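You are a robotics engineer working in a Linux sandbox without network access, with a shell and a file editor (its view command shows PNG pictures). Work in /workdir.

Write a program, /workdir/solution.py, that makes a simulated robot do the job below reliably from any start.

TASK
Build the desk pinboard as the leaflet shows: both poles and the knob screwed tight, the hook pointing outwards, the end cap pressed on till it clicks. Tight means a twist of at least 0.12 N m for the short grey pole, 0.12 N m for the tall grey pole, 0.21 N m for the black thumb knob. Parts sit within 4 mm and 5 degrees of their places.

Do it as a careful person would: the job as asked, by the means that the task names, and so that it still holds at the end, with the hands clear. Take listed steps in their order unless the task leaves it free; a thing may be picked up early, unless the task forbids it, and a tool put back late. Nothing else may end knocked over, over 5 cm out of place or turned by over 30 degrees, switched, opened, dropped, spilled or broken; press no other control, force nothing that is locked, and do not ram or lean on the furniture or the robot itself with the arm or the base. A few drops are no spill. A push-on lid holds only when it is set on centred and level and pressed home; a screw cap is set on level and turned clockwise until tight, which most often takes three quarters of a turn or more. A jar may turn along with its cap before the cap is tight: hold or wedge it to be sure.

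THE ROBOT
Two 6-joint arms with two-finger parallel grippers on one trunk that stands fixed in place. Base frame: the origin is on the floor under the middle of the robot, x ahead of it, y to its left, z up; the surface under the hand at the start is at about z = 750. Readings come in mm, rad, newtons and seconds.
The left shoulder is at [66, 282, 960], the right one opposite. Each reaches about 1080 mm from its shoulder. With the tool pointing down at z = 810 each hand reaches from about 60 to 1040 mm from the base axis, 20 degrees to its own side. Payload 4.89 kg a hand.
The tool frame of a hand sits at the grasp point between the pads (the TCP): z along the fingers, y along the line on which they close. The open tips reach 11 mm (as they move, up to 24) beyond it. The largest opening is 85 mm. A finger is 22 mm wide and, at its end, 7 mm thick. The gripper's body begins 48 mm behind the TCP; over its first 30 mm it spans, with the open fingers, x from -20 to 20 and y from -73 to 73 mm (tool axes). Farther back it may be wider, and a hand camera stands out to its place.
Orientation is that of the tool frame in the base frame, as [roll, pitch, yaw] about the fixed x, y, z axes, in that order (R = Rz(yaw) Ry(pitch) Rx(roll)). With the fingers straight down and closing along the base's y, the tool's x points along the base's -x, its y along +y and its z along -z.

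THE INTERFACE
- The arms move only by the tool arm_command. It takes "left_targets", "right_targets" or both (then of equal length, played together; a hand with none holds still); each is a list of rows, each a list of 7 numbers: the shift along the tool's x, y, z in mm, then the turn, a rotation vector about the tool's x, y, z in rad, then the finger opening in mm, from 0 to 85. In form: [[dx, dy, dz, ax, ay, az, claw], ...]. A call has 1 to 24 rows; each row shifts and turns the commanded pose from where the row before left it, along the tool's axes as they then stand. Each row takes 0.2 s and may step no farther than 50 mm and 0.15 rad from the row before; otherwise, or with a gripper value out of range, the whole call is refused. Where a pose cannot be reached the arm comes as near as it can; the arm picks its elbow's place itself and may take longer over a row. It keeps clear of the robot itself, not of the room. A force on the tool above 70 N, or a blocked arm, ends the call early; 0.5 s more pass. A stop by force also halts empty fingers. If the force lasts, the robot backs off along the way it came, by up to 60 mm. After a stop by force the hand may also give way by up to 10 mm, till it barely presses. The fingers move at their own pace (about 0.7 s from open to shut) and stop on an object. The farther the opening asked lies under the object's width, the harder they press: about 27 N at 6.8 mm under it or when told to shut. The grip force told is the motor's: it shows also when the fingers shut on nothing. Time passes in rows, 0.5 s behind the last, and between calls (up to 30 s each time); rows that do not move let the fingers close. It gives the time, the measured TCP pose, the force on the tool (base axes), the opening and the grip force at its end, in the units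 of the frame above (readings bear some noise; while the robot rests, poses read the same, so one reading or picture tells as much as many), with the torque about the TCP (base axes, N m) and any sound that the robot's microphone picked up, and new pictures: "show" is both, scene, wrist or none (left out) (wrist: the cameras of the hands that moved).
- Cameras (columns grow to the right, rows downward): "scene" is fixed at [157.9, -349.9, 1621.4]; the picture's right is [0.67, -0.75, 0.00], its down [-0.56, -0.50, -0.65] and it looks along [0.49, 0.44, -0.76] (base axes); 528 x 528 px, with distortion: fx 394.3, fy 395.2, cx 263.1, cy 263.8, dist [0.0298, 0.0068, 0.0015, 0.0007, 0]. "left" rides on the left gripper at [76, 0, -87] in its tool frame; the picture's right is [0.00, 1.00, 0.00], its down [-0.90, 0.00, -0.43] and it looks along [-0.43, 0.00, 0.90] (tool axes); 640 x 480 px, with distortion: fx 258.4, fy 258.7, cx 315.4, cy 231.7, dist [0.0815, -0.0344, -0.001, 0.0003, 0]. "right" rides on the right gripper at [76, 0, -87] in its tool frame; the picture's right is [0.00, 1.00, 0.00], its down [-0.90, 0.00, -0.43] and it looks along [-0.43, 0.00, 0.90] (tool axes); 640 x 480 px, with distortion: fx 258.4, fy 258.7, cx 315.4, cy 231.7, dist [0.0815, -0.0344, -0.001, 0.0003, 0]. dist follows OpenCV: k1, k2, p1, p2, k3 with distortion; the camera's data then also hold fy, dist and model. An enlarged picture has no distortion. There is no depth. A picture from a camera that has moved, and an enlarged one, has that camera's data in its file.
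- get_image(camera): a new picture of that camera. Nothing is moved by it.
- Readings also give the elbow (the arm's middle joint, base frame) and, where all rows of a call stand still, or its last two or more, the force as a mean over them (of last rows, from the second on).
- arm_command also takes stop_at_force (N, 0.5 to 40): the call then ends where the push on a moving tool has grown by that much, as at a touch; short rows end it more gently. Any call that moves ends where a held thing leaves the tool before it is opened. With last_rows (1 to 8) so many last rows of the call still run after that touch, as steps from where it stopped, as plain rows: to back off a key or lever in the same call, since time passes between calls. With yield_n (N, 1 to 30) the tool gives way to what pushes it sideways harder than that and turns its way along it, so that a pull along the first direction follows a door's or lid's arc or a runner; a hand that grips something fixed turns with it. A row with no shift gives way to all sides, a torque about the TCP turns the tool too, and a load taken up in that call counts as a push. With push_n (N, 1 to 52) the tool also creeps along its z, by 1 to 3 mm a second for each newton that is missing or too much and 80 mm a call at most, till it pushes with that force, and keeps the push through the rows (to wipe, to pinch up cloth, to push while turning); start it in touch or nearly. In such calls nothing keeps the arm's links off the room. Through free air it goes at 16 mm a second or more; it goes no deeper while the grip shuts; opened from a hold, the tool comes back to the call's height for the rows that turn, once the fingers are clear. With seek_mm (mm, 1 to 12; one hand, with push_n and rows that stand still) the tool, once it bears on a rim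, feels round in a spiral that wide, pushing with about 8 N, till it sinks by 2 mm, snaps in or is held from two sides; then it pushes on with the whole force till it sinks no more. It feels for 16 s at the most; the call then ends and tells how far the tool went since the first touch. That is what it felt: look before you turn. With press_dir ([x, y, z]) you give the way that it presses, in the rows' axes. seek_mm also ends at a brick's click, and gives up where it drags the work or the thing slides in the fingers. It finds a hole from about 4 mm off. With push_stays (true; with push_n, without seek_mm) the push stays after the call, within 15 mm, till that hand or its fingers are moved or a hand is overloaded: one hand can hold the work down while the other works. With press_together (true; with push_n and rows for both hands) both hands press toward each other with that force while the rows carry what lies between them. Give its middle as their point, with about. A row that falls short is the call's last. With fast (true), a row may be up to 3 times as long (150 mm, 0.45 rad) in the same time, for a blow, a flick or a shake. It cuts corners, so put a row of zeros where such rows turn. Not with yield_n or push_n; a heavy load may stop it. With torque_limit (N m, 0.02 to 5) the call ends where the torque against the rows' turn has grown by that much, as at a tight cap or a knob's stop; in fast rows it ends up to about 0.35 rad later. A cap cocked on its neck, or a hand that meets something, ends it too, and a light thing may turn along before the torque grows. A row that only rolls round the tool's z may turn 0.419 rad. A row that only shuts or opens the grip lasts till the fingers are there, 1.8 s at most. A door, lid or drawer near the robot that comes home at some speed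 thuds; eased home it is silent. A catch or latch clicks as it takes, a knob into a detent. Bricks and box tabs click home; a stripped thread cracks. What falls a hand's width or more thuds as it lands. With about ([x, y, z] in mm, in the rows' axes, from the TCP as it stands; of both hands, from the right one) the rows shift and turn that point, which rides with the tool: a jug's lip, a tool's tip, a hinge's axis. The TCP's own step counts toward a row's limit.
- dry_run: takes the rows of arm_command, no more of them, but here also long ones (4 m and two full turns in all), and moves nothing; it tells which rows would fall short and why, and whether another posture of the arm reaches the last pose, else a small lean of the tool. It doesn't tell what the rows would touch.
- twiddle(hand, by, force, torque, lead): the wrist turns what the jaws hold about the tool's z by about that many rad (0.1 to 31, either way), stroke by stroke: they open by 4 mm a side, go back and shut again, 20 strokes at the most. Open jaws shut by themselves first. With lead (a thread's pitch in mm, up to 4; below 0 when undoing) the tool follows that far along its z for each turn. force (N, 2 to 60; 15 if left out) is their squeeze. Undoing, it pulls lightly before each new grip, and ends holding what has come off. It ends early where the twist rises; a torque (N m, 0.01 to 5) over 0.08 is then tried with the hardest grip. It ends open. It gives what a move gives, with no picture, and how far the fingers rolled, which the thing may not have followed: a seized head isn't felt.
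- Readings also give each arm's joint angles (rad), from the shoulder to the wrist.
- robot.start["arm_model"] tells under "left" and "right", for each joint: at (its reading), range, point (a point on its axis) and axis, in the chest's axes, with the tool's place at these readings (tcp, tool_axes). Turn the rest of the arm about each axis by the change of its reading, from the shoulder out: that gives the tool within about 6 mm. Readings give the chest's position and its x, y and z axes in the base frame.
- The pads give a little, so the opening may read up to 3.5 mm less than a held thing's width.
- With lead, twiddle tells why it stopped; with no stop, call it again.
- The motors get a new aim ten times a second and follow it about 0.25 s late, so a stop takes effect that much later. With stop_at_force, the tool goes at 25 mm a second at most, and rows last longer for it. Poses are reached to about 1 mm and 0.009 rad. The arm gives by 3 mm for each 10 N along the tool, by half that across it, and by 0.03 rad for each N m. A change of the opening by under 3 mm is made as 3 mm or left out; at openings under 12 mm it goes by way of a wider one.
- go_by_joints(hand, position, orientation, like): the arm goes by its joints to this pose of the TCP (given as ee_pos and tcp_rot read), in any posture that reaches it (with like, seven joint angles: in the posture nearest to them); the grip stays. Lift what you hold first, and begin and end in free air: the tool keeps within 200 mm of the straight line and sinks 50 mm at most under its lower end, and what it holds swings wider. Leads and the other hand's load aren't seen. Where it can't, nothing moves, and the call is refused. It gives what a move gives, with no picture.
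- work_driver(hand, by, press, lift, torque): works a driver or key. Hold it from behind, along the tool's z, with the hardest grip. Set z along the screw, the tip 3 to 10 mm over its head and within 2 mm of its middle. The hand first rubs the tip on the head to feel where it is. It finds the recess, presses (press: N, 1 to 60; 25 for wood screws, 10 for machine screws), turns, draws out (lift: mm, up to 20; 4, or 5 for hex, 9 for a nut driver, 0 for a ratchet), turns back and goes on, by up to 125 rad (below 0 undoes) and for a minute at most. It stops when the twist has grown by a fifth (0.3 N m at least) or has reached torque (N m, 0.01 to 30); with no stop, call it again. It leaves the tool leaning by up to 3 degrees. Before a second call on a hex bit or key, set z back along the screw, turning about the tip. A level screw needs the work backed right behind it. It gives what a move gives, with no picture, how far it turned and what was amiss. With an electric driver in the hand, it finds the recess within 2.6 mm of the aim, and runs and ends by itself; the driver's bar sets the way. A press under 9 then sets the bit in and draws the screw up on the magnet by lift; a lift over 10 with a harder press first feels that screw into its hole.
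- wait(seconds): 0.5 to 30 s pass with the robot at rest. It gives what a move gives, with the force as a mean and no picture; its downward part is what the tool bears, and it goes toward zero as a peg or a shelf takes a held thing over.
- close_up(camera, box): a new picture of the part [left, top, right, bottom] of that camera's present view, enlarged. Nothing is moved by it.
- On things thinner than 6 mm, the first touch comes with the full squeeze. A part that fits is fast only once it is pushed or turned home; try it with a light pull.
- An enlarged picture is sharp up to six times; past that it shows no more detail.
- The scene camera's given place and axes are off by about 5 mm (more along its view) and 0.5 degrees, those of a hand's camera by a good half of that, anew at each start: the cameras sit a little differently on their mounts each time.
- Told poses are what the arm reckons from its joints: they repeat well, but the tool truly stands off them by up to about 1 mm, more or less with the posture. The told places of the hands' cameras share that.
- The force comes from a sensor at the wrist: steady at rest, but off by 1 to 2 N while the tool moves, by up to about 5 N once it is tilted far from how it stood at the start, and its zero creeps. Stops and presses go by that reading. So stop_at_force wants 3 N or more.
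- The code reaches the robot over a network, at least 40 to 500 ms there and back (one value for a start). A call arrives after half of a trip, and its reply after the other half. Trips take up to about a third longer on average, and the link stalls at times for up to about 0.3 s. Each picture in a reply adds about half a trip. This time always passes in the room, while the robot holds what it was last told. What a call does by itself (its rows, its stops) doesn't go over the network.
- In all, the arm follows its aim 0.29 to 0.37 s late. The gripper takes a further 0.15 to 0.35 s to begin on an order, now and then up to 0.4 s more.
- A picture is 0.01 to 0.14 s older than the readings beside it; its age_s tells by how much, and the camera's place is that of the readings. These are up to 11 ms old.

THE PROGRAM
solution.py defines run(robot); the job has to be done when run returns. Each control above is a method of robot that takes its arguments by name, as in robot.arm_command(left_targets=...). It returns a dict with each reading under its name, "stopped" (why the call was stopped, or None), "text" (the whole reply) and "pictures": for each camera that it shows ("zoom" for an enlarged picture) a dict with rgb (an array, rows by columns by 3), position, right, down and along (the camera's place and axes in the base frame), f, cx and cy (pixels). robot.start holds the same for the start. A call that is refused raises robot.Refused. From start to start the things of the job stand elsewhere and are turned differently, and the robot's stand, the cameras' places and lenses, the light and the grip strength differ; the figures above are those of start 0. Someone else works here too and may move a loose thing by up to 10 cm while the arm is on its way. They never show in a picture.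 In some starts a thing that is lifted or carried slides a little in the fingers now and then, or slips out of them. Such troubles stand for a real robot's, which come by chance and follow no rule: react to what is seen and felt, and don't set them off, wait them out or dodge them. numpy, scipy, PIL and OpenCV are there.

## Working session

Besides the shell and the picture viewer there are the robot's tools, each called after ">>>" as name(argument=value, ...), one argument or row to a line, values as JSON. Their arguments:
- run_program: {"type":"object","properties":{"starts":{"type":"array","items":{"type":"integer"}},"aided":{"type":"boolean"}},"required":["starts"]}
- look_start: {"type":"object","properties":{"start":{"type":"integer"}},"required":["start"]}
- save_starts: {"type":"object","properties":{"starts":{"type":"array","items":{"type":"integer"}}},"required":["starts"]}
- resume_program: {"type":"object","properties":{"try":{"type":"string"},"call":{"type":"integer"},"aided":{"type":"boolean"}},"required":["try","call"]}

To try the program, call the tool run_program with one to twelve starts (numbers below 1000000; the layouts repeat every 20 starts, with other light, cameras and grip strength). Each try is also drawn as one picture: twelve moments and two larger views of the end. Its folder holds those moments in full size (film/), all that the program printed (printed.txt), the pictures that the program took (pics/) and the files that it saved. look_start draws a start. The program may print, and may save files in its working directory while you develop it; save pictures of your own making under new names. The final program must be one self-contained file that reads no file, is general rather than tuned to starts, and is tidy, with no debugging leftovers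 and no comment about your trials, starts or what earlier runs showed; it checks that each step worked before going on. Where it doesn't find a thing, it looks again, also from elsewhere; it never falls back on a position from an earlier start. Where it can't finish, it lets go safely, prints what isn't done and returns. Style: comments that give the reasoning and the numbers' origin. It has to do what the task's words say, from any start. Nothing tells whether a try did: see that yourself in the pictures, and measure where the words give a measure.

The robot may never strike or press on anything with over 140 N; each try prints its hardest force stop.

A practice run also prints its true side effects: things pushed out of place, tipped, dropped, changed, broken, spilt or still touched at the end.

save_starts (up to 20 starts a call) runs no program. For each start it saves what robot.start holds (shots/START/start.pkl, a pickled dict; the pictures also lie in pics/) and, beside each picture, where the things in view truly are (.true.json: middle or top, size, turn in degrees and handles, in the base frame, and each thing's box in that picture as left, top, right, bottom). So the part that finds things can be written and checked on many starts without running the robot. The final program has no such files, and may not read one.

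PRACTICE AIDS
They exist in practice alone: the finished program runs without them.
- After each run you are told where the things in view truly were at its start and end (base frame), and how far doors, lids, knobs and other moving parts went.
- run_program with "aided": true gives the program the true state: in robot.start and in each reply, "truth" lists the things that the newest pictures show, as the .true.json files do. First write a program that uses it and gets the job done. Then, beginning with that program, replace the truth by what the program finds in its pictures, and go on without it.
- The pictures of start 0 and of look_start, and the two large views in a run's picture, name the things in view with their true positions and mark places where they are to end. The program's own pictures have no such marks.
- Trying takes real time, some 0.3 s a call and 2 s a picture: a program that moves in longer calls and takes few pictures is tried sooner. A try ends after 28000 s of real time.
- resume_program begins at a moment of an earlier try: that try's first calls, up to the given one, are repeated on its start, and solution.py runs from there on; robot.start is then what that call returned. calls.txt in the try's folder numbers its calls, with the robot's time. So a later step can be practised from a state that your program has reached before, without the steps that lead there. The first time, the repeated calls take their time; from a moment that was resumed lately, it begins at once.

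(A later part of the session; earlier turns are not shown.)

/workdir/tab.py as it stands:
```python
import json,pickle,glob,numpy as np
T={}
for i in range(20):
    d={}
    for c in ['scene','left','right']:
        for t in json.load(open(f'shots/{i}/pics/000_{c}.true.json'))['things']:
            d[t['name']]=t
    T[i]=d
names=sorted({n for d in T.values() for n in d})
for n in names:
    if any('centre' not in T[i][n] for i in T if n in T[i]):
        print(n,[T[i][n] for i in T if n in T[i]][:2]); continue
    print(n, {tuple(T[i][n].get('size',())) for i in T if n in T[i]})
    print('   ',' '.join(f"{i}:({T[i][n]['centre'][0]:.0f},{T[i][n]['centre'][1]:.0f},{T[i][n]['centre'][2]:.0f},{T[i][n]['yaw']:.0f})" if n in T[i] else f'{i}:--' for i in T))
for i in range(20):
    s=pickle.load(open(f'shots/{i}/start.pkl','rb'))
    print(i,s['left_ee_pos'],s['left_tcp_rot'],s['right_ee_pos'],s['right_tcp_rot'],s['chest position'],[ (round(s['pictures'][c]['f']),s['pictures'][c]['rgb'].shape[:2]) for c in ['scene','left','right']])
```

```bash
cd /workdir; sed -i "s/if any('centre' not in/if any('yaw' not in/" tab.py; python3 tab.py
```

```text
black thumb knob {(32.0, 32.0, 21.0)}
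    0:(505,-131,760,168) 1:(547,-110,760,5) 2:(489,-167,760,169) 3:(756,-368,760,64) 4:(727,-274,760,68) 5:(570,-160,760,-142) 6:(714,-212,760,-16) 7:(586,-230,760,89) 8:(596,-345,760,98) 9:(501,-397,760,160) 10:(737,-188,760,82) 11:(557,-175,760,-45) 12:(559,-316,760,68) 13:(764,-156,760,0) 14:(530,-173,760,81) 15:(608,-214,760,-19) 16:(690,-53,760,-19) 17:(513,-317,760,-147) 18:(593,-190,760,170) 19:(537,-156,760,-22)
board wiper {(105.0, 45.0, 21.0)}
    0:(560,-485,760,4) 1:(460,-385,760,4) 2:(460,-485,760,4) 3:(560,-485,760,4) 4:(660,-385,760,4) 5:(560,-485,760,4) 6:(610,-485,760,4) 7:(660,-485,760,4) 8:(510,-435,760,4) 9:(560,-485,760,4) 10:(560,-485,760,4) 11:(560,-485,760,4) 12:-- 13:(610,-435,760,4) 14:(560,-485,760,4) 15:(610,-385,760,4) 16:(660,-385,760,4) 17:(560,-485,760,4) 18:(610,-385,760,4) 19:(510,-385,760,4)
brown kit box lid flap [{'name': 'brown kit box lid flap', 'centre': [640.0, -582.0, 751.0], 'handles': [[640.0, -567.0, 751.0]], 'moves': 'turns', 'axis': [1.0, 0.0, 0.0], 'pivot': [640.0, -604.0, 751.0], 'now': 0.0, 'shut_open': [90.0, 0.0], 'box': [146, 99, 211, 232]}]
cream end cap {(24.0, 24.0, 20.0)}
    0:(561,-156,760,-77) 1:(562,-44,760,51) 2:(574,-160,760,-55) 3:(578,-332,760,-85) 4:(708,-155,760,85) 5:(550,-348,760,-154) 6:(713,-159,760,71) 7:(592,-174,760,-146) 8:(490,-105,760,178) 9:(488,-193,760,104) 10:(630,-201,760,61) 11:(575,-327,760,-76) 12:(542,-158,760,-4) 13:(591,-333,760,90) 14:(661,-391,760,-147) 15:(639,-303,760,-31) 16:(709,-320,760,-1) 17:(576,-112,760,107) 18:(641,-118,760,-19) 19:(534,-60,760,23)
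headset hook {(74.0, 27.0, 22.0)}
    0:(889,271,761,86) 1:(453,614,761,72) 2:(611,403,761,-129) 3:(549,497,761,-86) 4:(668,553,761,7) 5:(690,345,761,-104) 6:(723,323,761,-151) 7:(754,451,761,95) 8:(499,496,761,-21) 9:(713,322,761,-106) 10:(680,354,761,-100) 11:(868,200,761,93) 12:(887,148,761,124) 13:(723,588,761,-176) 14:(673,331,761,68) 15:(709,393,761,175) 16:(645,622,761,22) 17:(848,177,761,-155) 18:(742,505,761,-103) 19:(776,480,761,84)
kit box leaflet {(420.0, 136.0, 290.0)}
    0:-- 1:-- 2:-- 3:(861,-680,895,-90) 4:-- 5:-- 6:-- 7:-- 8:-- 9:-- 10:-- 11:-- 12:-- 13:-- 14:-- 15:-- 16:-- 17:-- 18:-- 19:--
panel rest {(152.0, 56.0, 28.0)}
    0:(776,353,764,-89) 1:(557,499,764,-95) 2:(699,357,764,-93) 3:-- 4:(932,429,764,-96) 5:(828,332,764,-95) 6:(853,366,764,-72) 7:-- 8:(707,412,764,-80) 9:(817,330,764,-99) 10:(773,333,764,-99) 11:(663,297,764,-76) 12:(806,375,764,-90) 13:-- 14:(810,328,764,-85) 15:(807,445,764,-90) 16:-- 17:(761,357,764,-93) 18:-- 19:(647,487,764,-72)
pen ledge {(300.0, 82.0, 20.0)}
    0:(519,93,760,-87) 1:(433,171,760,-89) 2:(408,71,760,-90) 3:(530,-53,760,-84) 4:(623,181,760,96) 5:(529,60,760,-87) 6:(578,48,760,96) 7:(624,85,760,-91) 8:(482,99,760,-88) 9:(517,31,760,-90) 10:(528,-14,760,90) 11:(539,31,760,-91) 12:(586,33,760,-90) 13:(576,46,760,-89) 14:(516,41,760,-95) 15:(583,110,760,-91) 16:(622,141,760,-95) 17:(546,84,760,92) 18:(587,135,760,-94) 19:(489,150,760,-90)
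pinboard base {(320.0, 100.0, 31.0)}
    0:(666,-25,765,-89) 1:(550,164,765,-92) 2:(570,43,765,-90) 3:(689,-26,765,-80) 4:(766,142,765,-87) 5:(648,74,765,-90) 6:(712,50,765,-90) 7:(761,55,765,-86) 8:(645,57,765,102) 9:(659,45,765,-89) 10:(657,74,765,95) 11:(682,-31,765,85) 12:(716,30,765,-93) 13:(699,68,765,-89) 14:(650,14,765,-95) 15:(722,104,765,-82) 16:(757,154,765,-87) 17:(684,8,765,-91) 18:(735,113,765,-95) 19:(602,146,765,-89)
pinboard leaflet {(420.0, 136.0, 290.0)}
    0:(817,-101,895,-92) 1:(759,40,895,-90) 2:(739,-115,895,-90) 3:-- 4:(947,42,895,-94) 5:(845,-133,895,-91) 6:(909,-60,895,-90) 7:-- 8:(809,-10,895,-90) 9:(843,-152,895,-91) 10:(845,-50,895,-89) 11:(835,-135,895,-88) 12:(908,-135,895,-90) 13:(887,34,895,-88) 14:(838,-79,895,-92) 15:-- 16:(904,44,895,-89) 17:(855,-88,895,-92) 18:(909,40,895,-90) 19:(809,40,895,-90)
pink felt panel {(295.0, 25.0, 120.0)}
    0:(776,353,816,-89) 1:(557,499,816,-95) 2:(699,357,816,-93) 3:(748,347,816,-100) 4:(932,429,816,-96) 5:(828,332,816,-95) 6:(853,366,816,-72) 7:(922,345,816,-93) 8:(707,412,816,-80) 9:(817,330,816,-99) 10:(773,333,816,-99) 11:(663,297,816,-76) 12:(806,375,816,-90) 13:(860,411,816,-94) 14:(810,328,816,-85) 15:(807,445,816,-90) 16:(886,455,816,-89) 17:(761,357,816,-93) 18:(867,421,816,-98) 19:(647,487,816,-72)
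pole block {(120.0, 60.0, 36.0)}
    0:(657,-297,768,-85) 1:(528,-231,768,-70) 2:(554,-319,768,-97) 3:(685,-295,768,-90) 4:(798,-135,768,-75) 5:(686,-291,768,-77) 6:(779,-337,768,-93) 7:(668,-209,768,-95) 8:(550,-235,768,-90) 9:(700,-322,768,-93) 10:(697,-311,768,-100) 11:(694,-294,768,-80) 12:(688,-327,768,-92) 13:(633,-216,768,-61) 14:(640,-280,768,-76) 15:(729,-153,768,-104) 16:(727,-160,768,-119) 17:(713,-311,768,-74) 18:(765,-231,768,-106) 19:(675,-148,768,-73)
purple spacer {(24.0, 24.0, 45.0)}
    0:(492,-196,772,110) 1:(644,120,772,165) 2:(721,-380,772,-80) 3:(548,-284,772,-7) 4:(636,-39,772,-50) 5:(737,-130,772,174) 6:(803,0,772,-37) 7:(703,-386,772,61) 8:(480,-167,772,9) 9:(688,-183,772,112) 10:(636,-420,772,179) 11:(488,-275,772,-99) 12:(809,14,772,76) 13:(666,-357,772,-180) 14:(478,-261,772,-15) 15:(585,-264,772,86) 16:(598,-310,772,112) 17:(536,-200,772,167) 18:(716,-120,772,167) 19:(695,28,772,7)
short grey pole {(16.0, 16.0, 145.0)}
    0:(654,-265,828,-85) 1:(517,-201,828,-70) 2:(558,-287,828,-97) 3:(685,-263,828,-90) 4:(789,-104,828,-75) 5:(679,-260,828,-77) 6:(781,-305,828,-93) 7:(671,-177,828,-95) 8:(550,-203,828,-90) 9:(701,-290,828,-93) 10:(702,-279,828,-100) 11:(688,-263,828,-80) 12:(689,-295,828,-92) 13:(618,-188,828,-61) 14:(632,-249,828,-76) 15:(737,-122,828,-104) 16:(742,-132,828,-119) 17:(704,-281,828,-74) 18:(774,-200,828,-106) 19:(665,-117,828,-73)
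small maple shelf {(120.0, 120.0, 23.0)}
    0:(565,354,761,-70) 1:(406,452,761,-50) 2:(453,311,761,16) 3:(573,361,761,63) 4:(671,423,761,-81) 5:(537,348,761,-10) 6:(690,435,761,-1) 7:(604,352,761,29) 8:(513,389,761,92) 9:(556,386,761,83) 10:(540,367,761,-164) 11:(522,415,761,-24) 12:(604,295,761,-112) 13:(698,368,761,77) 14:(540,376,761,8) 15:(592,363,761,-92) 16:(688,470,761,-116) 17:(619,322,761,10) 18:(595,497,761,-28) 19:(510,390,761,-92)
tall grey pole {(16.0, 16.0, 202.0)}
    0:(660,-328,857,-85) 1:(539,-261,857,-70) 2:(550,-351,857,-97) 3:(685,-327,857,-90) 4:(806,-166,857,-75) 5:(693,-323,857,-77) 6:(778,-369,857,-93) 7:(665,-240,857,-95) 8:(550,-267,857,-90) 9:(698,-354,857,-93) 10:(692,-342,857,-100) 11:(699,-326,857,-80) 12:(687,-359,857,-92) 13:(649,-244,857,-61) 14:(648,-311,857,-76) 15:(721,-184,857,-104) 16:(711,-188,857,-119) 17:(722,-342,857,-74) 18:(756,-262,857,-106) 19:(684,-178,857,-73)
teal pen cup {(40.0, 40.0, 62.0)}
    0:(641,504,781,-143) 1:(722,462,781,-172) 2:(588,490,781,-78) 3:(872,237,781,176) 4:(787,543,781,108) 5:(550,510,781,102) 6:(621,295,781,83) 7:(664,513,781,-123) 8:(588,563,781,67) 9:(628,499,781,46) 10:(536,523,781,-11) 11:(774,501,781,26) 12:(722,292,781,81) 13:(783,503,781,-134) 14:(571,483,781,4) 15:(893,414,781,-43) 16:(784,638,781,-112) 17:(551,432,781,-15) 18:(765,610,781,-66) 19:(506,617,781,165)
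yellow card pack {(76.0, 51.0, 20.0)}
    0:(700,-485,760,-6) 1:(600,-385,760,-6) 2:(600,-485,760,-6) 3:(700,-485,760,-6) 4:-- 5:(700,-485,760,-6) 6:(750,-485,760,-6) 7:-- 8:-- 9:(700,-485,760,-6) 10:(700,-485,760,-6) 11:(700,-485,760,-6) 12:-- 13:(750,-435,760,-6) 14:-- 15:-- 16:-- 17:(700,-485,760,-6) 18:-- 19:(650,-385,760,-6)
0 [575.2, 307.6, 1113.7] [-3.141, 0.0, 3.141] [658.6, -239.6, 1082.3] [-3.14, 0.0, 3.141] [-0.1, 0.0, 960.1] [(394, (528, 528)), (258, (480, 640)), (258, (480, 640))]
1 [670.7, 423.3, 1096.9] [3.141, 0.0, 3.14] [548.0, -116.6, 1108.4] [-3.141, -0.002, 3.142] [0.0, 0.0, 960.1] [(662, (528, 528)), (258, (480, 640)), (258, (480, 640))]
2 [496.1, 261.1, 1081.8] [3.141, 0.0, -3.141] [565.6, -178.7, 1027.2] [3.14, 0.0, 3.142] [-0.1, -0.1, 960.0] [(698, (528, 528)), (258, (480, 640)), (258, (480, 640))]
3 [547.2, 121.8, 1108.1] [-3.142, 0.0, 3.141] [636.3, -403.7, 1021.6] [3.142, 0.002, 3.142] [0.0, 0.1, 960.0] [(632, (528, 528)), (258, (480, 640)), (258, (480, 640))]
4 [718.8, 353.0, 1019.7] [-3.141, 0.0, -3.141] [526.0, -194.6, 1110.0] [3.14, 0.002, 3.14] [-0.1, -0.0, 960.0] [(502, (528, 528)), (258, (480, 640)), (258, (480, 640))]
5 [675.3, 307.3, 1033.1] [3.142, 0.002, 3.142] [578.3, -179.3, 1033.1] [-3.14, -0.001, -3.136] [0.1, -0.0, 960.1] [(481, (528, 528)), (258, (480, 640)), (258, (480, 640))]
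6 [656.1, 361.1, 1097.2] [3.141, 0.0, -3.142] [688.8, -260.4, 1027.4] [3.14, 0.0, 3.14] [0.0, -0.0, 959.9] [(413, (528, 528)), (258, (480, 640)), (258, (480, 640))]
7 [520.3, 208.0, 1104.7] [3.14, 0.0, 3.138] [511.5, -231.3, 1025.6] [3.141, 0.0, 3.138] [0.0, -0.0, 959.9] [(423, (528, 528)), (258, (480, 640)), (258, (480, 640))]
8 [557.9, 284.3, 1069.8] [3.142, 0.0, -3.142] [531.4, -178.5, 1110.7] [3.14, 0.0, 3.14] [0.0, -0.1, 960.1] [(435, (528, 528)), (258, (480, 640)), (258, (480, 640))]
9 [586.6, 233.6, 1017.3] [-3.141, 0.0, -3.141] [669.4, -340.1, 1024.8] [-3.14, 0.0, 3.141] [-0.0, 0.2, 960.1] [(601, (528, 528)), (258, (480, 640)), (258, (480, 640))]
10 [642.9, 273.1, 1073.1] [3.142, 0.0, -3.141] [622.1, -283.2, 1118.6] [-3.142, 0.0, -3.141] [-0.1, -0.0, 959.9] [(386, (528, 528)), (258, (480, 640)), (258, (480, 640))]
11 [558.2, 218.0, 1037.6] [-3.141, 0.0, -3.141] [581.5, -288.7, 1051.6] [3.14, 0.0, 3.14] [0.1, 0.0, 959.8] [(520, (528, 528)), (258, (480, 640)), (258, (480, 640))]
12 [621.1, 271.7, 1102.1] [-3.139, -0.002, -3.141] [528.8, -187.1, 1093.1] [3.14, 0.0, 3.142] [0.0, -0.3, 959.9] [(570, (528, 528)), (258, (480, 640)), (258, (480, 640))]
13 [582.5, 343.2, 1108.9] [-3.141, -0.002, -3.141] [585.3, -195.7, 1081.4] [-3.142, 0.0, 3.14] [-0.1, 0.1, 960.0] [(505, (528, 528)), (258, (480, 640)), (258, (480, 640))]
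14 [623.4, 278.3, 1118.5] [-3.142, 0.0, -3.141] [529.2, -185.6, 1061.9] [-3.141, 0.002, 3.14] [-0.1, -0.0, 959.9] [(698, (528, 528)), (258, (480, 640)), (258, (480, 640))]
15 [521.6, 327.9, 1065.6] [-3.142, 0.002, 3.14] [533.6, -171.3, 1116.5] [-3.141, 0.0, -3.14] [0.0, 0.1, 959.9] [(453, (528, 528)), (258, (480, 640)), (258, (480, 640))]
16 [593.8, 355.4, 1121.4] [-3.141, 0.0, 3.141] [545.7, -127.8, 1059.2] [3.14, 0.0, -3.142] [0.0, 0.1, 960.0] [(529, (528, 528)), (258, (480, 640)), (258, (480, 640))]
17 [659.1, 226.3, 1057.2] [3.141, 0.0, 3.141] [591.3, -231.0, 1025.5] [-3.141, 0.0, -3.141] [0.0, 0.0, 960.1] [(510, (528, 528)), (258, (480, 640)), (258, (480, 640))]
18 [578.1, 371.4, 1112.4] [-3.142, 0.0, 3.142] [551.4, -100.7, 1077.2] [3.142, 0.0, 3.14] [-0.0, 0.1, 959.9] [(683, (528, 528)), (258, (480, 640)), (258, (480, 640))]
19 [592.5, 416.2, 1106.7] [3.141, 0.0, -3.142] [557.3, -62.7, 1026.1] [-3.141, 0.002, -3.141] [0.2, 0.0, 960.2] [(698, (528, 528)), (258, (480, 640)), (258, (480, 640))]
```

```bash
cd /workdir; mkdir -p dev; cat > dev/base.py <<'E'
import math
import numpy as np
import cv2
from scipy.spatial.transform import Rotation as Rot
from PIL import Image

def Rz(a):
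    c,s=math.cos(a),math.sin(a); return np.array([[c,-s,0],[s,c,0],[0,0,1.]])
def Ry(a):
    c,s=math.cos(a),math.sin(a); return np.array([[c,0,s],[0,1.,0],[-s,0,c]])
def Rx(a):
    c,s=math.cos(a),math.sin(a); return np.array([[1.,0,0],[0,c,-s],[0,s,c]])
DOWN=np.diag([-1.,1,-1])
class Bot:
    def __init__(s,robot):
        s.r=robot; s.last=robot.start; s.claw={h:robot.start[h+'_gripper_width'] for h in('left','right')}
    def pose(s,h):
        return np.array(s.last[h+'_ee_pos'],float),Rot.from_euler('xyz',s.last[h+'_tcp_rot']).as_matrix()
    def rows(s,h,p,R,claw=None,step=40,astep=0.14):
        p0,R0=s.pose(h)
        claw=s.claw[h] if claw is None else claw
        rv=Rot.from_matrix(R0.T@R).as_rotvec()
        n=max(1,int(np.ceil(np.linalg.norm(p-p0)/step)),int(np.ceil(np.linalg.norm(rv)/astep)))
        rows=[];Rc=R0
        for i in range(n):
            rows.append([*map(float,Rc.T@(p-p0)/n),*map(float,rv/n),float(claw)])
            Rc=Rc@Rot.from_rotvec(rv/n).as_matrix()
        s.claw[h]=claw
        return rows
    def move(s,h,p,R,claw=None,step=40,astep=0.14,show='none',**kw):
        rows=s.rows(h,np.array(p,float),R,claw,step,astep)
        while rows:
            s.last=s.r.arm_command(**{h+'_targets':rows[:24]},show=show if len(rows)<=24 else 'none',**kw); rows=rows[24:]
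            if s.last['stopped']: print('STOP',s.last['stopped']); break
        return s.last
E
cat dev/base.py > solution.py; cat >> solution.py <<'E'
def run(robot):
    b=Bot(robot)
    T={t['name']:t for t in robot.start['truth']} if isinstance(robot.start['truth'],list) else robot.start['truth']
    print(type(robot.start['truth']), list(T)[:30])
    L=np.array([908,-135,895.])
    # leaflet
    R=Ry(-math.radians(45))@DOWN
    r=b.move('right',[650,-135,1000],R,show='wrist')
    print(r['text']); print({k:v for k,v in r.items() if k not in('text','pictures','truth')})
    for box in ([120,60,320,210],[320,60,520,210],[120,200,320,350],[320,200,520,350]):
        z=robot.close_up(camera='right',box=box)
        print({k:(v if k!='rgb' else v.shape) for k,v in z['pictures']['zoom'].items()})
    print(z['text'])
    r=b.move('right',[500,-400,1100],DOWN,show='both')
    for box in ([130,20,260,150],[250,20,380,150],[140,110,270,240],[250,80,380,210]):
        z=robot.close_up(camera='scene',box=box)
        print({k:(v if k!='rgb' else v.shape) for k,v in z['pictures']['zoom'].items()})
    print(z['text'])
E
```

```text
(no output)
```

>>> run_program(
  starts=[12],
  aided=true,
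)

```text
start 12: the program crashed; ended at 0 s after 1 calls; force stops 0; side effects: none; picture: runs/002_start12/film.png
truly, at the start (base frame, mm): pinboard base middle [716.0, 30.0, 765.0], turned -93.0 degrees; pen ledge middle [586.0, 33.0, 760.0], turned -90.0 degrees; pink felt panel middle [806.0, 375.0, 816.0], turned -90.0 degrees; headset hook middle [887.0, 148.0, 761.0], turned 124.0 degrees; purple spacer middle [809.0, 14.0, 772.0], turned 76.0 degrees; small maple shelf middle [604.0, 295.0, 761.0], turned -112.0 degrees; teal pen cup middle [722.0, 292.0, 781.0], turned 81.0 degrees; short grey pole middle [689.0, -295.0, 828.0], turned -92.0 degrees; tall grey pole middle [687.0, -359.0, 857.0], turned -92.0 degrees; cream end cap middle [542.0, -158.0, 760.0], turned -4.0 degrees; black thumb knob middle [559.0, -316.0, 760.0], turned 68.0 degrees; pole block middle [688.0, -327.0, 768.0], turned -92.0 degrees; panel rest middle [806.0, 375.0, 764.0], turned -90.0 degrees; pinboard leaflet middle [908.0, -135.0, 895.0], turned -90.0 degrees
truly, at the end (base frame, mm): pinboard base middle [716.0, 30.0, 765.0], turned -93.0 degrees; pen ledge middle [586.0, 33.0, 760.0], turned -90.0 degrees; pink felt panel middle [806.0, 375.0, 816.0], turned -90.0 degrees; headset hook middle [887.0, 148.0, 761.0], turned 124.0 degrees; purple spacer middle [809.0, 14.0, 772.0], turned 76.0 degrees; small maple shelf middle [604.0, 295.0, 761.0], turned -112.0 degrees; teal pen cup middle [722.0, 292.0, 781.0], turned 81.0 degrees; short grey pole middle [689.0, -295.0, 828.0], turned -92.0 degrees; tall grey pole middle [687.0, -359.0, 857.0], turned -92.0 degrees; cream end cap middle [542.0, -158.0, 760.0], turned -4.0 degrees;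 black thumb knob middle [559.0, -316.0, 760.0], turned 68.0 degrees; pole block middle [688.0, -327.0, 768.0], turned -92.0 degrees; panel rest middle [806.0, 375.0, 764.0], turned -90.0 degrees; pinboard leaflet middle [908.0, -135.0, 895.0], turned -90.0 degrees
<class 'list'> ['pinboard base', 'pen ledge', 'pink felt panel', 'headset hook', 'purple spacer', 'small maple shelf', 'teal pen cup', 'short grey pole', 'tall grey pole', 'cream end cap', 'black thumb knob', 'pole block', 'panel rest', 'pinboard leaflet']
Traceback (most recent call last):
  File "solution.py", line 43, in run
    r=b.move('right',[650,-135,1000],R,show='wrist')
  File "solution.py", line 33, in move
    s.last=s.r.arm_command(**{h+'_targets':rows[:24]},show=show if len(rows)<=24 else 'none',**kw); rows=rows[24:]
           ~~~~~~~~~~~~~~~^^^^^^^^^^^^^^^^^^^^^^^^^^^^^^^^^^^^^^^^^^^^^^^^^^^^^^^^^^^^^^^^^^^^^^^^
Refused: 85.3 is not a number from 0 to 85
```

```bash
cd /workdir; sed -i "s/s.claw={h:robot.start\[h+'_gripper_width'\] for/s.claw={h:min(85,robot.start[h+'_gripper_width']) for/" dev/base.py solution.py
```

```text
(no output)
```

>>> run_program(
  starts=[12],
  aided=true,
)

```text
start 12: the program ran to its end; ended at 10 s after 10 calls; force stops 0; side effects: none; picture: runs/003_start12/film.png
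truly, at the start (base frame, mm): pinboard base middle [716.0, 30.0, 765.0], turned -93.0 degrees; pen ledge middle [586.0, 33.0, 760.0], turned -90.0 degrees; pink felt panel middle [806.0, 375.0, 816.0], turned -90.0 degrees; headset hook middle [887.0, 148.0, 761.0], turned 124.0 degrees; purple spacer middle [809.0, 14.0, 772.0], turned 76.0 degrees; small maple shelf middle [604.0, 295.0, 761.0], turned -112.0 degrees; teal pen cup middle [722.0, 292.0, 781.0], turned 81.0 degrees; short grey pole middle [689.0, -295.0, 828.0], turned -92.0 degrees; tall grey pole middle [687.0, -359.0, 857.0], turned -92.0 degrees; cream end cap middle [542.0, -158.0, 760.0], turned -4.0 degrees; black thumb knob middle [559.0, -316.0, 760.0], turned 68.0 degrees; pole block middle [688.0, -327.0, 768.0], turned -92.0 degrees; panel rest middle [806.0, 375.0, 764.0], turned -90.0 degrees; pinboard leaflet middle [908.0, -135.0, 895.0], turned -90.0 degrees
truly, at the end (base frame, mm): pinboard base middle [716.0, 30.0, 765.0], turned -93.0 degrees; pen ledge middle [586.0, 33.0, 760.0], turned -90.0 degrees; pink felt panel middle [806.0, 375.0, 816.0], turned -90.0 degrees; headset hook middle [887.0, 148.0, 761.0], turned 124.0 degrees; purple spacer middle [809.0, 14.0, 772.0], turned 76.0 degrees; small maple shelf middle [604.0, 295.0, 761.0], turned -112.0 degrees; teal pen cup middle [722.0, 292.0, 781.0], turned 81.0 degrees; short grey pole middle [689.0, -295.0, 828.0], turned -92.0 degrees; tall grey pole middle [687.0, -359.0, 857.0], turned -92.0 degrees; cream end cap middle [542.0, -158.0, 760.0], turned -4.0 degrees; black thumb knob middle [559.0, -316.0, 760.0], turned 68.0 degrees; board wiper middle [610.0, -485.0, 760.0], turned 4.0 degrees; pole block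 middle [688.0, -327.0, 768.0], turned -92.0 degrees; panel rest middle [806.0, 375.0, 764.0], turned -90.0 degrees; yellow card pack middle [750.0, -485.0, 760.0], turned -6.0 degrees; brown kit box lid flap middle [690.0, -582.0, 751.0], turned to 0.0 degrees (shut 90.0, open 0.0)
truly, parts that move: brown kit box lid flap turns from 90 (shut) to 0 (open) degrees: 0 at the start, 0 to 0 on the way, 0 at the end
': [0.08, 0.19, 0.12], 'right_gripper_width': 85.3, 'right_gripper_force': 0.1, 'right_joint angles': [0.332, 0.298, 0.0, 2.005, 3.056, 1.806, 0.239], 'right_elbow': [176.0, -373.0, 1366.1], "right joints allow a turn about the tool's z of": [2.793, -3.142], 'chest position': [0.0, -0.2, 959.9], 'chest axes': [[1.0, 0.0, 0.0], [0.0, 1.0, -0.0001], [0.0, 0.0001, 1.0]]}
{'position': array([ 534.7, -134.1, 1007.9]), 'right': array([ 0.0011,  1.    , -0.005 ]), 'down': array([0.3363, 0.0043, 0.9418]), 'along': array([ 0.9418, -0.0028, -0.3363]), 'f': 851.5, 'cx': 623.8, 'cy': 548.5, 'age_s': 0.029, 'rgb': (480, 640, 3)}
{'position': array([ 534.7, -134.3, 1007.9]), 'right': array([ 0.0011,  1.    , -0.005 ]), 'down': array([0.3363, 0.0043, 0.9418]), 'along': array([ 0.9418, -0.0027, -0.3363]), 'f': 851.0, 'cx': -12.3, 'cy': 548.2, 'age_s': 0.048, 'rgb': (480, 640, 3)}
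{'position': array([ 534.7, -134.3, 1007.9]), 'right': array([ 0.001 ,  1.    , -0.0049]), 'down': array([0.3363, 0.0043, 0.9418]), 'along': array([ 0.9418, -0.0027, -0.3363]), 'f': 837.5, 'cx': 618.7, 'cy': 102.2, 'age_s': 0.044, 'rgb': (480, 640, 3)}
{'position': array([ 534.7, -134.3, 1007.9]), 'right': array([ 0.0011,  1.    , -0.005 ]), 'down': array([0.3363, 0.0043, 0.9418]), 'along': array([ 0.9418, -0.0027, -0.3363]), 'f': 837.5, 'cx': -7.0, 'cy': 102.2, 'age_s': 0.026, 'rgb': (480, 640, 3)}
3.24 times; it has an f, cx and cy of its own
{'position': array([ 359.9,   76.5, 1857.3]), 'right': array([-0.3621, -0.9322,  0.    ]), 'down': array([-0.8865,  0.3443, -0.3091]), 'along': array([ 0.2882, -0.1119, -0.951 ]), 'f': 2318.3, 'cx': 540.7, 'cy': 987.6, 'age_s': 0.033, 'rgb': (528, 528, 3)}
{'position': array([ 359.9,   76.5, 1857.3]), 'right': array([-0.3621, -0.9322,  0.    ]), 'down': array([-0.8865,  0.3443, -0.3091]), 'along': array([ 0.2882, -0.1119, -0.951 ]), 'f': 2318.3, 'cx': 53.3, 'cy': 987.5, 'age_s': 0.039, 'rgb': (528, 528, 3)}
{'position': array([ 359.9,   76.5, 1857.3]), 'right': array([-0.3621, -0.9322,  0.    ]), 'down': array([-0.8865,  0.3443, -0.3091]), 'along': array([ 0.2882, -0.1119, -0.951 ]), 'f': 2315.5, 'cx': 499.7, 'cy': 623.7, 'age_s': 0.054, 'rgb': (528, 528, 3)}
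{'position': array([ 359.9,   76.5, 1857.3]), 'right': array([-0.3621, -0.9322,  0.    ]), 'down': array([-0.8865,  0.3443, -0.3091]), 'along': array([ 0.2882, -0.1119, -0.951 ]), 'f': 2316.9, 'cx': 53.3, 'cy': 745.1, 'age_s': 0.027, 'rgb': (528, 528, 3)}
4.07 times; it has an f, cx and cy of its own
```

```bash
cd /workdir/runs/003_start12; ls . pics film; cat calls.txt; head -c 2500 printed.txt; cat > ../../dev/mont.py <<'E'
import sys,numpy as np
from PIL import Image, ImageDraw
out=sys.argv[1]; cols=int(sys.argv[2]); sc=float(sys.argv[3]); fs=sys.argv[4:]
ims=[Image.open(f).convert('RGB') for f in fs]
ims=[i.resize((int(i.width*sc),int(i.height*sc)),Image.LANCZOS) for i in ims]
w=max(i.width for i in ims);h=max(i.height for i in ims)
rows=(len(ims)+cols-1)//cols
M=Image.new('RGB',(w*cols,h*rows))
for k,i in enumerate(ims):
    ImageDraw.Draw(i).text((3,3),fs[k].split('/')[-1],fill=(255,255,0))
    M.paste(i,((k%cols)*w,(k//cols)*h))
M.save(out)
E
python3 ../../dev/mont.py ../../pics/a.png 2 1.3 $(ls pics/*zoom*.png | head -4)
```

```text
.:
calls.txt
film
film.png
pics
printed.txt
solution.py

film:
00_0s.png
01_0s.png
02_0s.png
03_7s.png
04_7s.png
05_7s.png
06_7s.png
07_7s.png
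08_7s.png
09_10s.png
10_10s.png
11_10s.png

pics:
000_left.json
000_left.png
000_right.json
000_right.png
000_scene.json
000_scene.png
001_right.json
001_right.png
002_zoom.json
002_zoom.png
003_zoom.json
003_zoom.png
004_zoom.json
004_zoom.png
005_zoom.json
005_zoom.png
006_right.json
006_right.png
006_scene.json
006_scene.png
007_zoom.json
007_zoom.png
008_zoom.json
008_zoom.png
009_zoom.json
009_zoom.png
010_zoom.json
010_zoom.png
1 2.1 s arm_command
2 2.7 s close_up
3 3.2 s close_up
4 3.8 s close_up
5 4.4 s close_up
6 7.2 s arm_command
7 8.0 s close_up
8 8.7 s close_up
9 9.3 s close_up
10 9.8 s close_up
<class 'list'> ['pinboard base', 'pen ledge', 'pink felt panel', 'headset hook', 'purple spacer', 'small maple shelf', 'teal pen cup', 'short grey pole', 'tall grey pole', 'cream end cap', 'black thumb knob', 'pole block', 'panel rest', 'pinboard leaflet']
t: 2.1
left_ee_pos: [621.1, 271.8, 1102.1]
left_tcp_rot: [-3.139, -0.002, -3.141]
left_ft_force: [0.2, 0.2, 0.0]
left_ft_torque: [-0.02, 0.03, 0.0]
left_gripper_width: 85.3
left_gripper_force: 0.0
left_joint angles: [0.024, 0.176, 0.0, 1.482, 1.656, 1.567, 0.024]
left_elbow: [134.0, 410.9, 1378.0]
right_ee_pos: [649.3, -135.2, 1000.6]
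right_tcp_rot: [-3.137, 0.782, -3.14]
right_ft_force: [-0.5, -0.5, 2.4]
right_ft_torque: [0.08, 0.19, 0.12]
right_gripper_width: 85.3
right_gripper_force: 0.1
right_joint angles: [0.332, 0.298, 0.0, 2.005, 3.056, 1.806, 0.239]
right_elbow: [176.0, -373.0, 1366.1]
right joints allow a turn about the tool's z of: [2.793, -3.142]
chest position: [0.0, -0.2, 959.9]
chest axes: [[1.0, 0.0, 0.0], [0.0, 1.0, -0.0001], [0.0, 0.0001, 1.0]]
{'stopped': None, 't': 2.1, 'left_ee_pos': [621.1, 271.8, 1102.1], 'left_tcp_rot': [-3.139, -0.002, -3.141], 'left_ft_force': [0.2, 0.2, 0.0], 'left_ft_torque': [-0.02, 0.03, 0.0], 'left_gripper_width': 85.3, 'left_gripper_force': 0.0, 'left_joint angles': [0.024, 0.176, 0.0, 1.482, 1.656, 1.567, 0.024], 'left_elbow': [134.0, 410.9, 1378.0], 'right_ee_pos': [649.3, -135.2, 1000.6], 'right_tcp_rot': [-3.137, 0.782, -3.14], 'right_ft_force': [-0.5, -0.5, 2.4], 'right_ft_torque': [0.08, 0.19, 0.12], 'right_gripper_width': 85.3, 'right_gripper_force': 0.1, 'right_joint angles': [0.332, 0.298, 0.0, 2.005, 3.056, 1.806, 0.239], 'right_elbow': [176.0, -373.0, 1366.1], "right joints allow a turn about the tool's z of": [2.793, -3.142], 'chest position': [0.0, -0.2, 959.9], 'chest axes': [[1.0, 0.0, 0.0], [0.0, 1.0, -0.0001], [0.0, 0.0001, 1.0]]}
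{'position': array([ 534.7, -134.1, 1007.9]), 'right': array([ 0.0011,  1.    , -0.005 ]), 'down': array([0.3363, 0.0043, 0.9418]), 'along': array([ 0.9418, -0.0028, -0.3363]), 'f': 851.5, 'cx': 623.8, 'cy': 548.5, 'age_s': 0.029, 'rgb': (480, 640, 3)}
{'position': array([ 534.7, -134.3, 1007.9]), 'right': array([ 0.0011,  1.    , -0.005 ]), 'down': array([0.3363, 0.0043, 0.9418]), 'along': array([ 0.9418, -0.0027, -0.3363]), 'f': 851.0, 'cx': -12.3, 'cy': 548.2, 'age_s': 0.048, 'rgb': (480, 640, 3)}
{'position': array([ 534.7, -134.3, 1007.9]), 'right': array([ 0.001 ,  1.    , -0.0049]), 'down': array([0.3363, 0
```

View /workdir/pics/a.png

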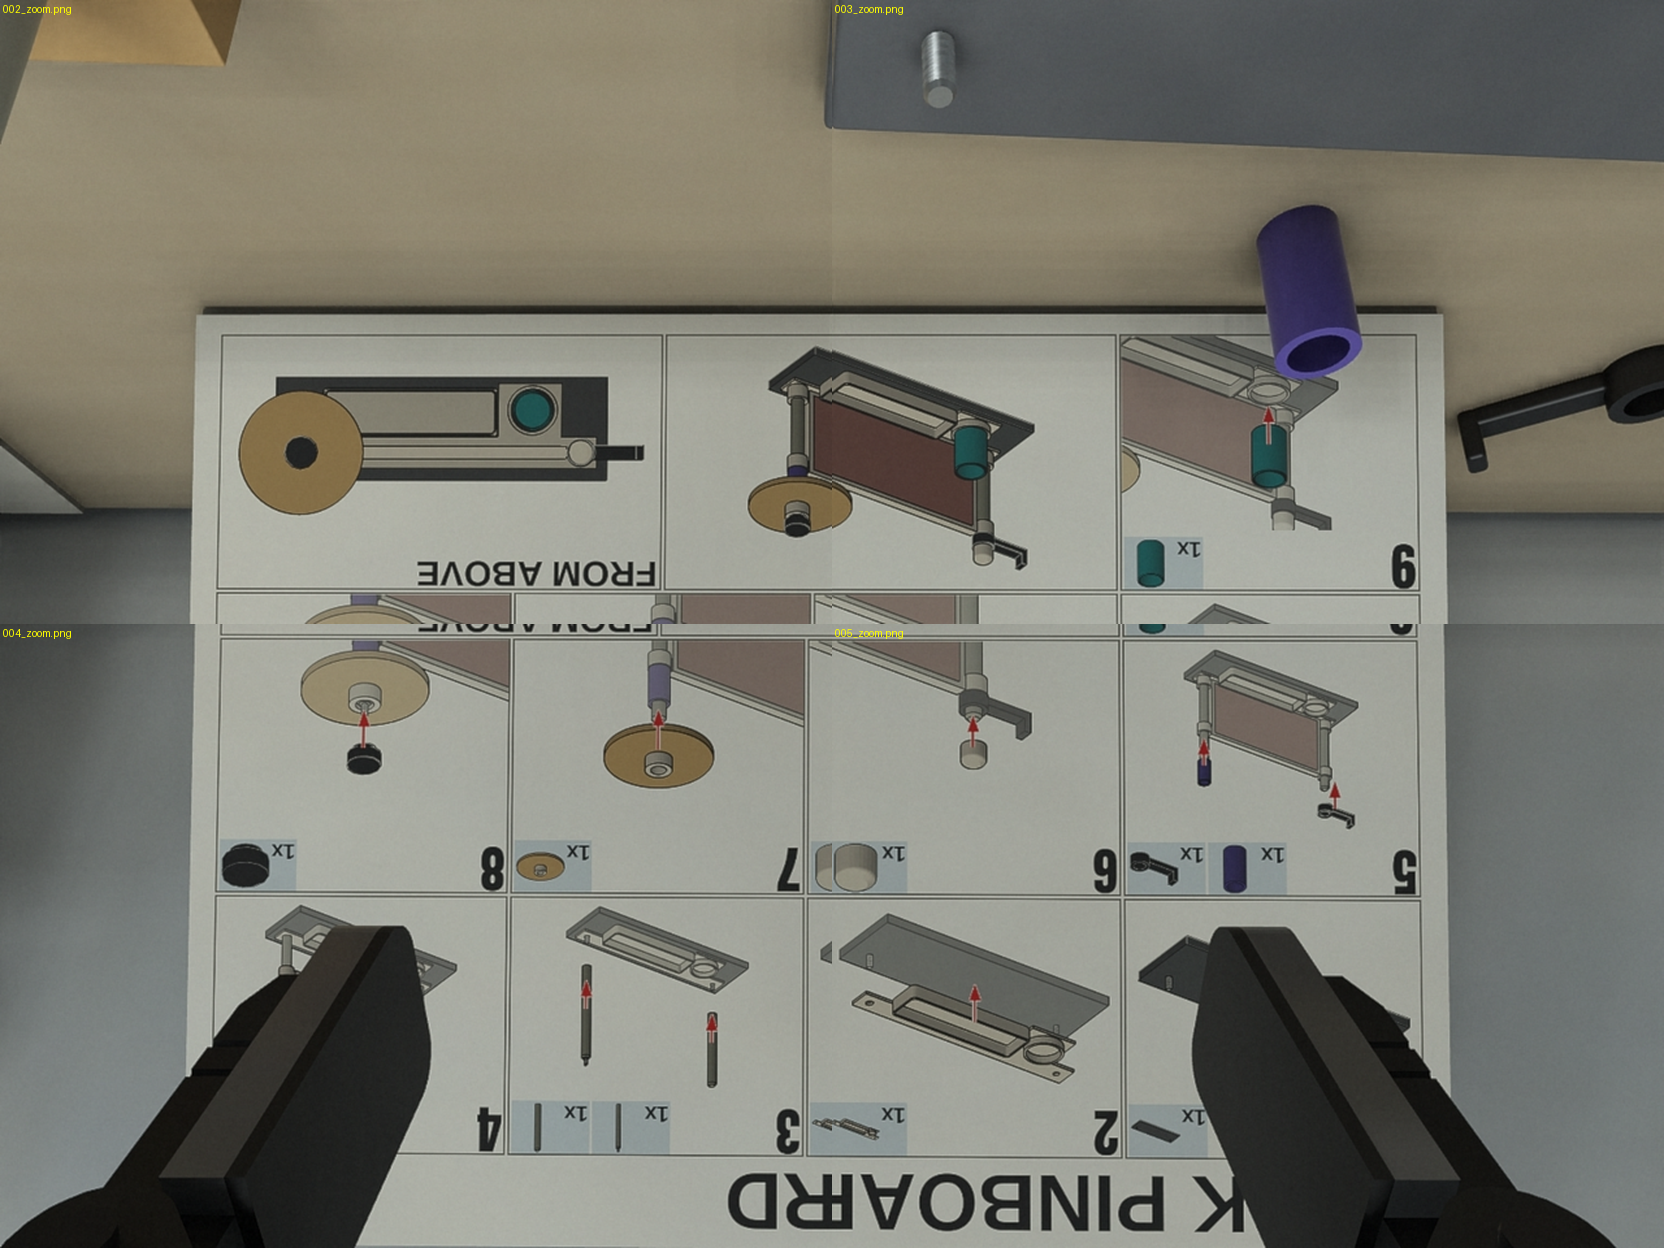

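```bash
cd /workdir; cat >> dev/base.py <<'E'
CAM_P=np.array([76.,0,-87])
def project(pic,P):
    P=np.atleast_2d(np.asarray(P,float))-pic['position']
    z=P@pic['along']; x=P@pic['right']/z; y=P@pic['down']/z
    if 'dist' in pic:
        k1,k2,p1,p2,k3=pic['dist']; r2=x*x+y*y; g=1+k1*r2+k2*r2**2+k3*r2**3
        x,y=x*g+2*p1*x*y+p2*(r2+2*x*x),y*g+p1*(r2+2*y*y)+2*p2*x*y
    return np.stack([pic['f']*x+pic['cx'],pic.get('fy',pic['f'])*y+pic['cy']],-1)
def cam_of(b,h):
    s=b.r.start['pictures'][h]; p0=np.array(b.r.start[h+'_ee_pos']);R0=Rot.from_euler('xyz',b.r.start[h+'_tcp_rot']).as_matrix()
    p,R=b.pose(h); M=R@R0.T
    c={k:v for k,v in s.items() if k!='rgb'}
    c['position']=p+M@(s['position']-p0)
    for k in('right','down','along'): c[k]=M@s[k]
    return c
def zoom(b,h,P,size):
    c=cam_of(b,h); u,v=project(c,P)[0]; d=np.linalg.norm(np.array(P)-c['position'])
    w=max(size*c['f']/d,640/6.); hh=w*.75
    l=min(max(u-w/2,0),640-w); t=min(max(v-hh/2,0),480-hh)
    return b.r.close_up(camera=h,box=[int(l),int(t),int(l+w),int(t+hh)])['pictures']['zoom']
def look(b,h,P,dist,tilt=0,yaw=0,claw=85):
    "camera axis tilted by tilt from straight down (toward +x at yaw 0)"
    R=Rz(math.radians(yaw))@Ry(-math.radians(tilt-25.5))@DOWN
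    al=R@np.array([-.431,0,.902])
    p=np.array(P,float)-al*dist-R@CAM_P
    return b.move(h,p,R,claw)
E
cat dev/base.py > solution.py; cat >> solution.py <<'E'
def run(robot):
    b=Bot(robot)
    T={t['name']:np.array(t['centre']) for t in robot.start['truth']}
    R=Ry(-math.radians(45))@DOWN
    r=b.move('right',[650,-135,1000],R)
    # leaflet cells
    for box in ([165,125,285,215],[268,125,388,215],[375,125,485,208]):
        robot.close_up(camera='right',box=box)
    for u in (165,240,315,390):
        robot.close_up(camera='right',box=[u-12,198,u+95,278])
    r=b.move('right',[650,-135,1060],R)
    for u in (165,240,315,390):
        robot.close_up(camera='right',box=[u-12,218,u+95,298])
    b.move('right',[550,-300,1080],DOWN)
    for n,d in (('cream end cap',200),('black thumb knob',200)):
        look(b,'right',T[n],d,0); zoom(b,'right',T[n],60)
        look(b,'right',T[n],d,50); zoom(b,'right',T[n],60)
    b.move('right',[500,-330,1000],DOWN)
    look(b,'right',[688,-327,900],260,70)
    for P in ([689,-295,895],[687,-359,945],[688,-327,790]): zoom(b,'right',P,100)
    b.move('right',[500,-330,1100],DOWN)
    look(b,'right',[688,-327,900],260,0)
    for P in ([689,-295,895],[687,-359,945],[688,-327,790]): zoom(b,'right',P,100)
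    b.move('right',[550,-400,1100],DOWN)
    P=T['pen ledge']
    for tilt in (0,45):
        look(b,'left',P,260,tilt); robot.get_image(camera='left')
        for dy in (-110,0,110): zoom(b,'left',P+[0,dy,0],140)
    P=T['pinboard base']
    look(b,'left',P,280,0); robot.get_image(camera='left')
    for dy in (-130,130): zoom(b,'left',P+[10,dy,0],140)
    zoom(b,'left',T['purple spacer'],60)
    for n,d in (('small maple shelf',240),('teal pen cup',240)):
        look(b,'left',T[n],d,0); zoom(b,'left',T[n],170 if 'shelf' in n else 60)
        look(b,'left',T[n],d,50); zoom(b,'left',T[n],170 if 'shelf' in n else 60)
    P=T['pink felt panel']
    for tilt in (0,60):
        look(b,'left',P,300,tilt); robot.get_image(camera='left')
        for dy in (-130,0,130): zoom(b,'left',P+[0,dy,0],200)
    b.move('left',[700,200,1100],DOWN)
    look(b,'left',T['headset hook'],330,20); zoom(b,'left',T['headset hook'],60)
E
```

```text
(no output)
```

>>> run_program(
  starts=[12],
  aided=true,
)

```text
start 12: the program ran to its end; ended at 83 s after 69 calls; force stops 0; side effects: none; picture: runs/004_start12/film.png
truly, at the start (base frame, mm): pinboard base middle [716.0, 30.0, 765.0], turned -93.0 degrees; pen ledge middle [586.0, 33.0, 760.0], turned -90.0 degrees; pink felt panel middle [806.0, 375.0, 816.0], turned -90.0 degrees; headset hook middle [887.0, 148.0, 761.0], turned 124.0 degrees; purple spacer middle [809.0, 14.0, 772.0], turned 76.0 degrees; small maple shelf middle [604.0, 295.0, 761.0], turned -112.0 degrees; teal pen cup middle [722.0, 292.0, 781.0], turned 81.0 degrees; short grey pole middle [689.0, -295.0, 828.0], turned -92.0 degrees; tall grey pole middle [687.0, -359.0, 857.0], turned -92.0 degrees; cream end cap middle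 [542.0, -158.0, 760.0], turned -4.0 degrees; black thumb knob middle [559.0, -316.0, 760.0], turned 68.0 degrees; pole block middle [688.0, -327.0, 768.0], turned -92.0 degrees; panel rest middle [806.0, 375.0, 764.0], turned -90.0 degrees; pinboard leaflet middle [908.0, -135.0, 895.0], turned -90.0 degrees
truly, at the end (base frame, mm): pinboard base middle [716.0, 30.0, 765.0], turned -93.0 degrees; pen ledge middle [586.0, 33.0, 760.0], turned -90.0 degrees; pink felt panel middle [806.0, 375.0, 816.0], turned -90.0 degrees; headset hook middle [887.0, 148.0, 761.0], turned 124.0 degrees; purple spacer middle [809.0, 14.0, 772.0], turned 76.0 degrees; small maple shelf middle [604.0, 295.0, 761.0], turned -112.0 degrees; teal pen cup middle [722.0, 292.0, 781.0], turned 81.0 degrees; short grey pole middle [689.0, -295.0, 828.0], turned -92.0 degrees; tall grey pole middle [687.0, -359.0, 857.0], turned -92.0 degrees; cream end cap middle [542.0, -158.0, 760.0], turned -4.0 degrees; black thumb knob middle [559.0, -316.0, 760.0], turned 68.0 degrees; pinboard leaflet middle [908.0, -135.0, 895.0], turned -90.0 degrees; panel rest middle [806.0, 375.0, 764.0], turned -90.0 degrees; board wiper middle [610.0, -485.0, 760.0], turned 4.0 degrees; pole block middle [688.0, -327.0, 768.0], turned -92.0 degrees; yellow card pack middle [750.0, -485.0, 760.0], turned -6.0 degrees
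truly, parts that move: brown kit box lid flap turns from 90 (shut) to 0 (open) degrees: 0 at the start, 0 to 0 on the way, 0 at the end; brown kit box left lid wing turns from 90 (shut) to 0 (open) degrees: 0 at the start, 0 to 0 on the way, 0 at the end
```

```bash
cd /workdir/runs/004_start12; ls pics/*.png | tr '\n' ' '; sed -i "s/^ims=\[i.resize/import os\nif os.environ.get('FLIP'): ims=[i.rotate(180) for i in ims]\nims=[i.resize/" ../../dev/mont.py; FLIP=1 python3 ../../dev/mont.py ../../pics/a.png 3 1 $(ls pics/*zoom*.png | head -11)
```

```text
pics/000_left.png pics/000_right.png pics/000_scene.png pics/002_zoom.png pics/003_zoom.png pics/004_zoom.png pics/005_zoom.png pics/006_zoom.png pics/007_zoom.png pics/009_zoom.png pics/011_zoom.png pics/012_zoom.png pics/013_zoom.png pics/014_zoom.png pics/018_zoom.png pics/021_zoom.png pics/023_zoom.png pics/026_zoom.png pics/029_zoom.png pics/031_zoom.png pics/032_zoom.png pics/036_zoom.png pics/037_zoom.png pics/038_zoom.png pics/042_left.png pics/043_zoom.png pics/044_zoom.png pics/045_zoom.png pics/047_left.png pics/048_zoom.png pics/050_zoom.png pics/051_zoom.png pics/053_left.png pics/054_zoom.png pics/055_zoom.png pics/057_zoom.png pics/059_zoom.png pics/062_zoom.png pics/064_zoom.png pics/067_zoom.png pics/069_left.png pics/070_zoom.png pics/071_zoom.png pics/073_zoom.png pics/075_left.png pics/076_zoom.png pics/077_zoom.png pics/079_zoom.png pics/083_zoom.png 
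```

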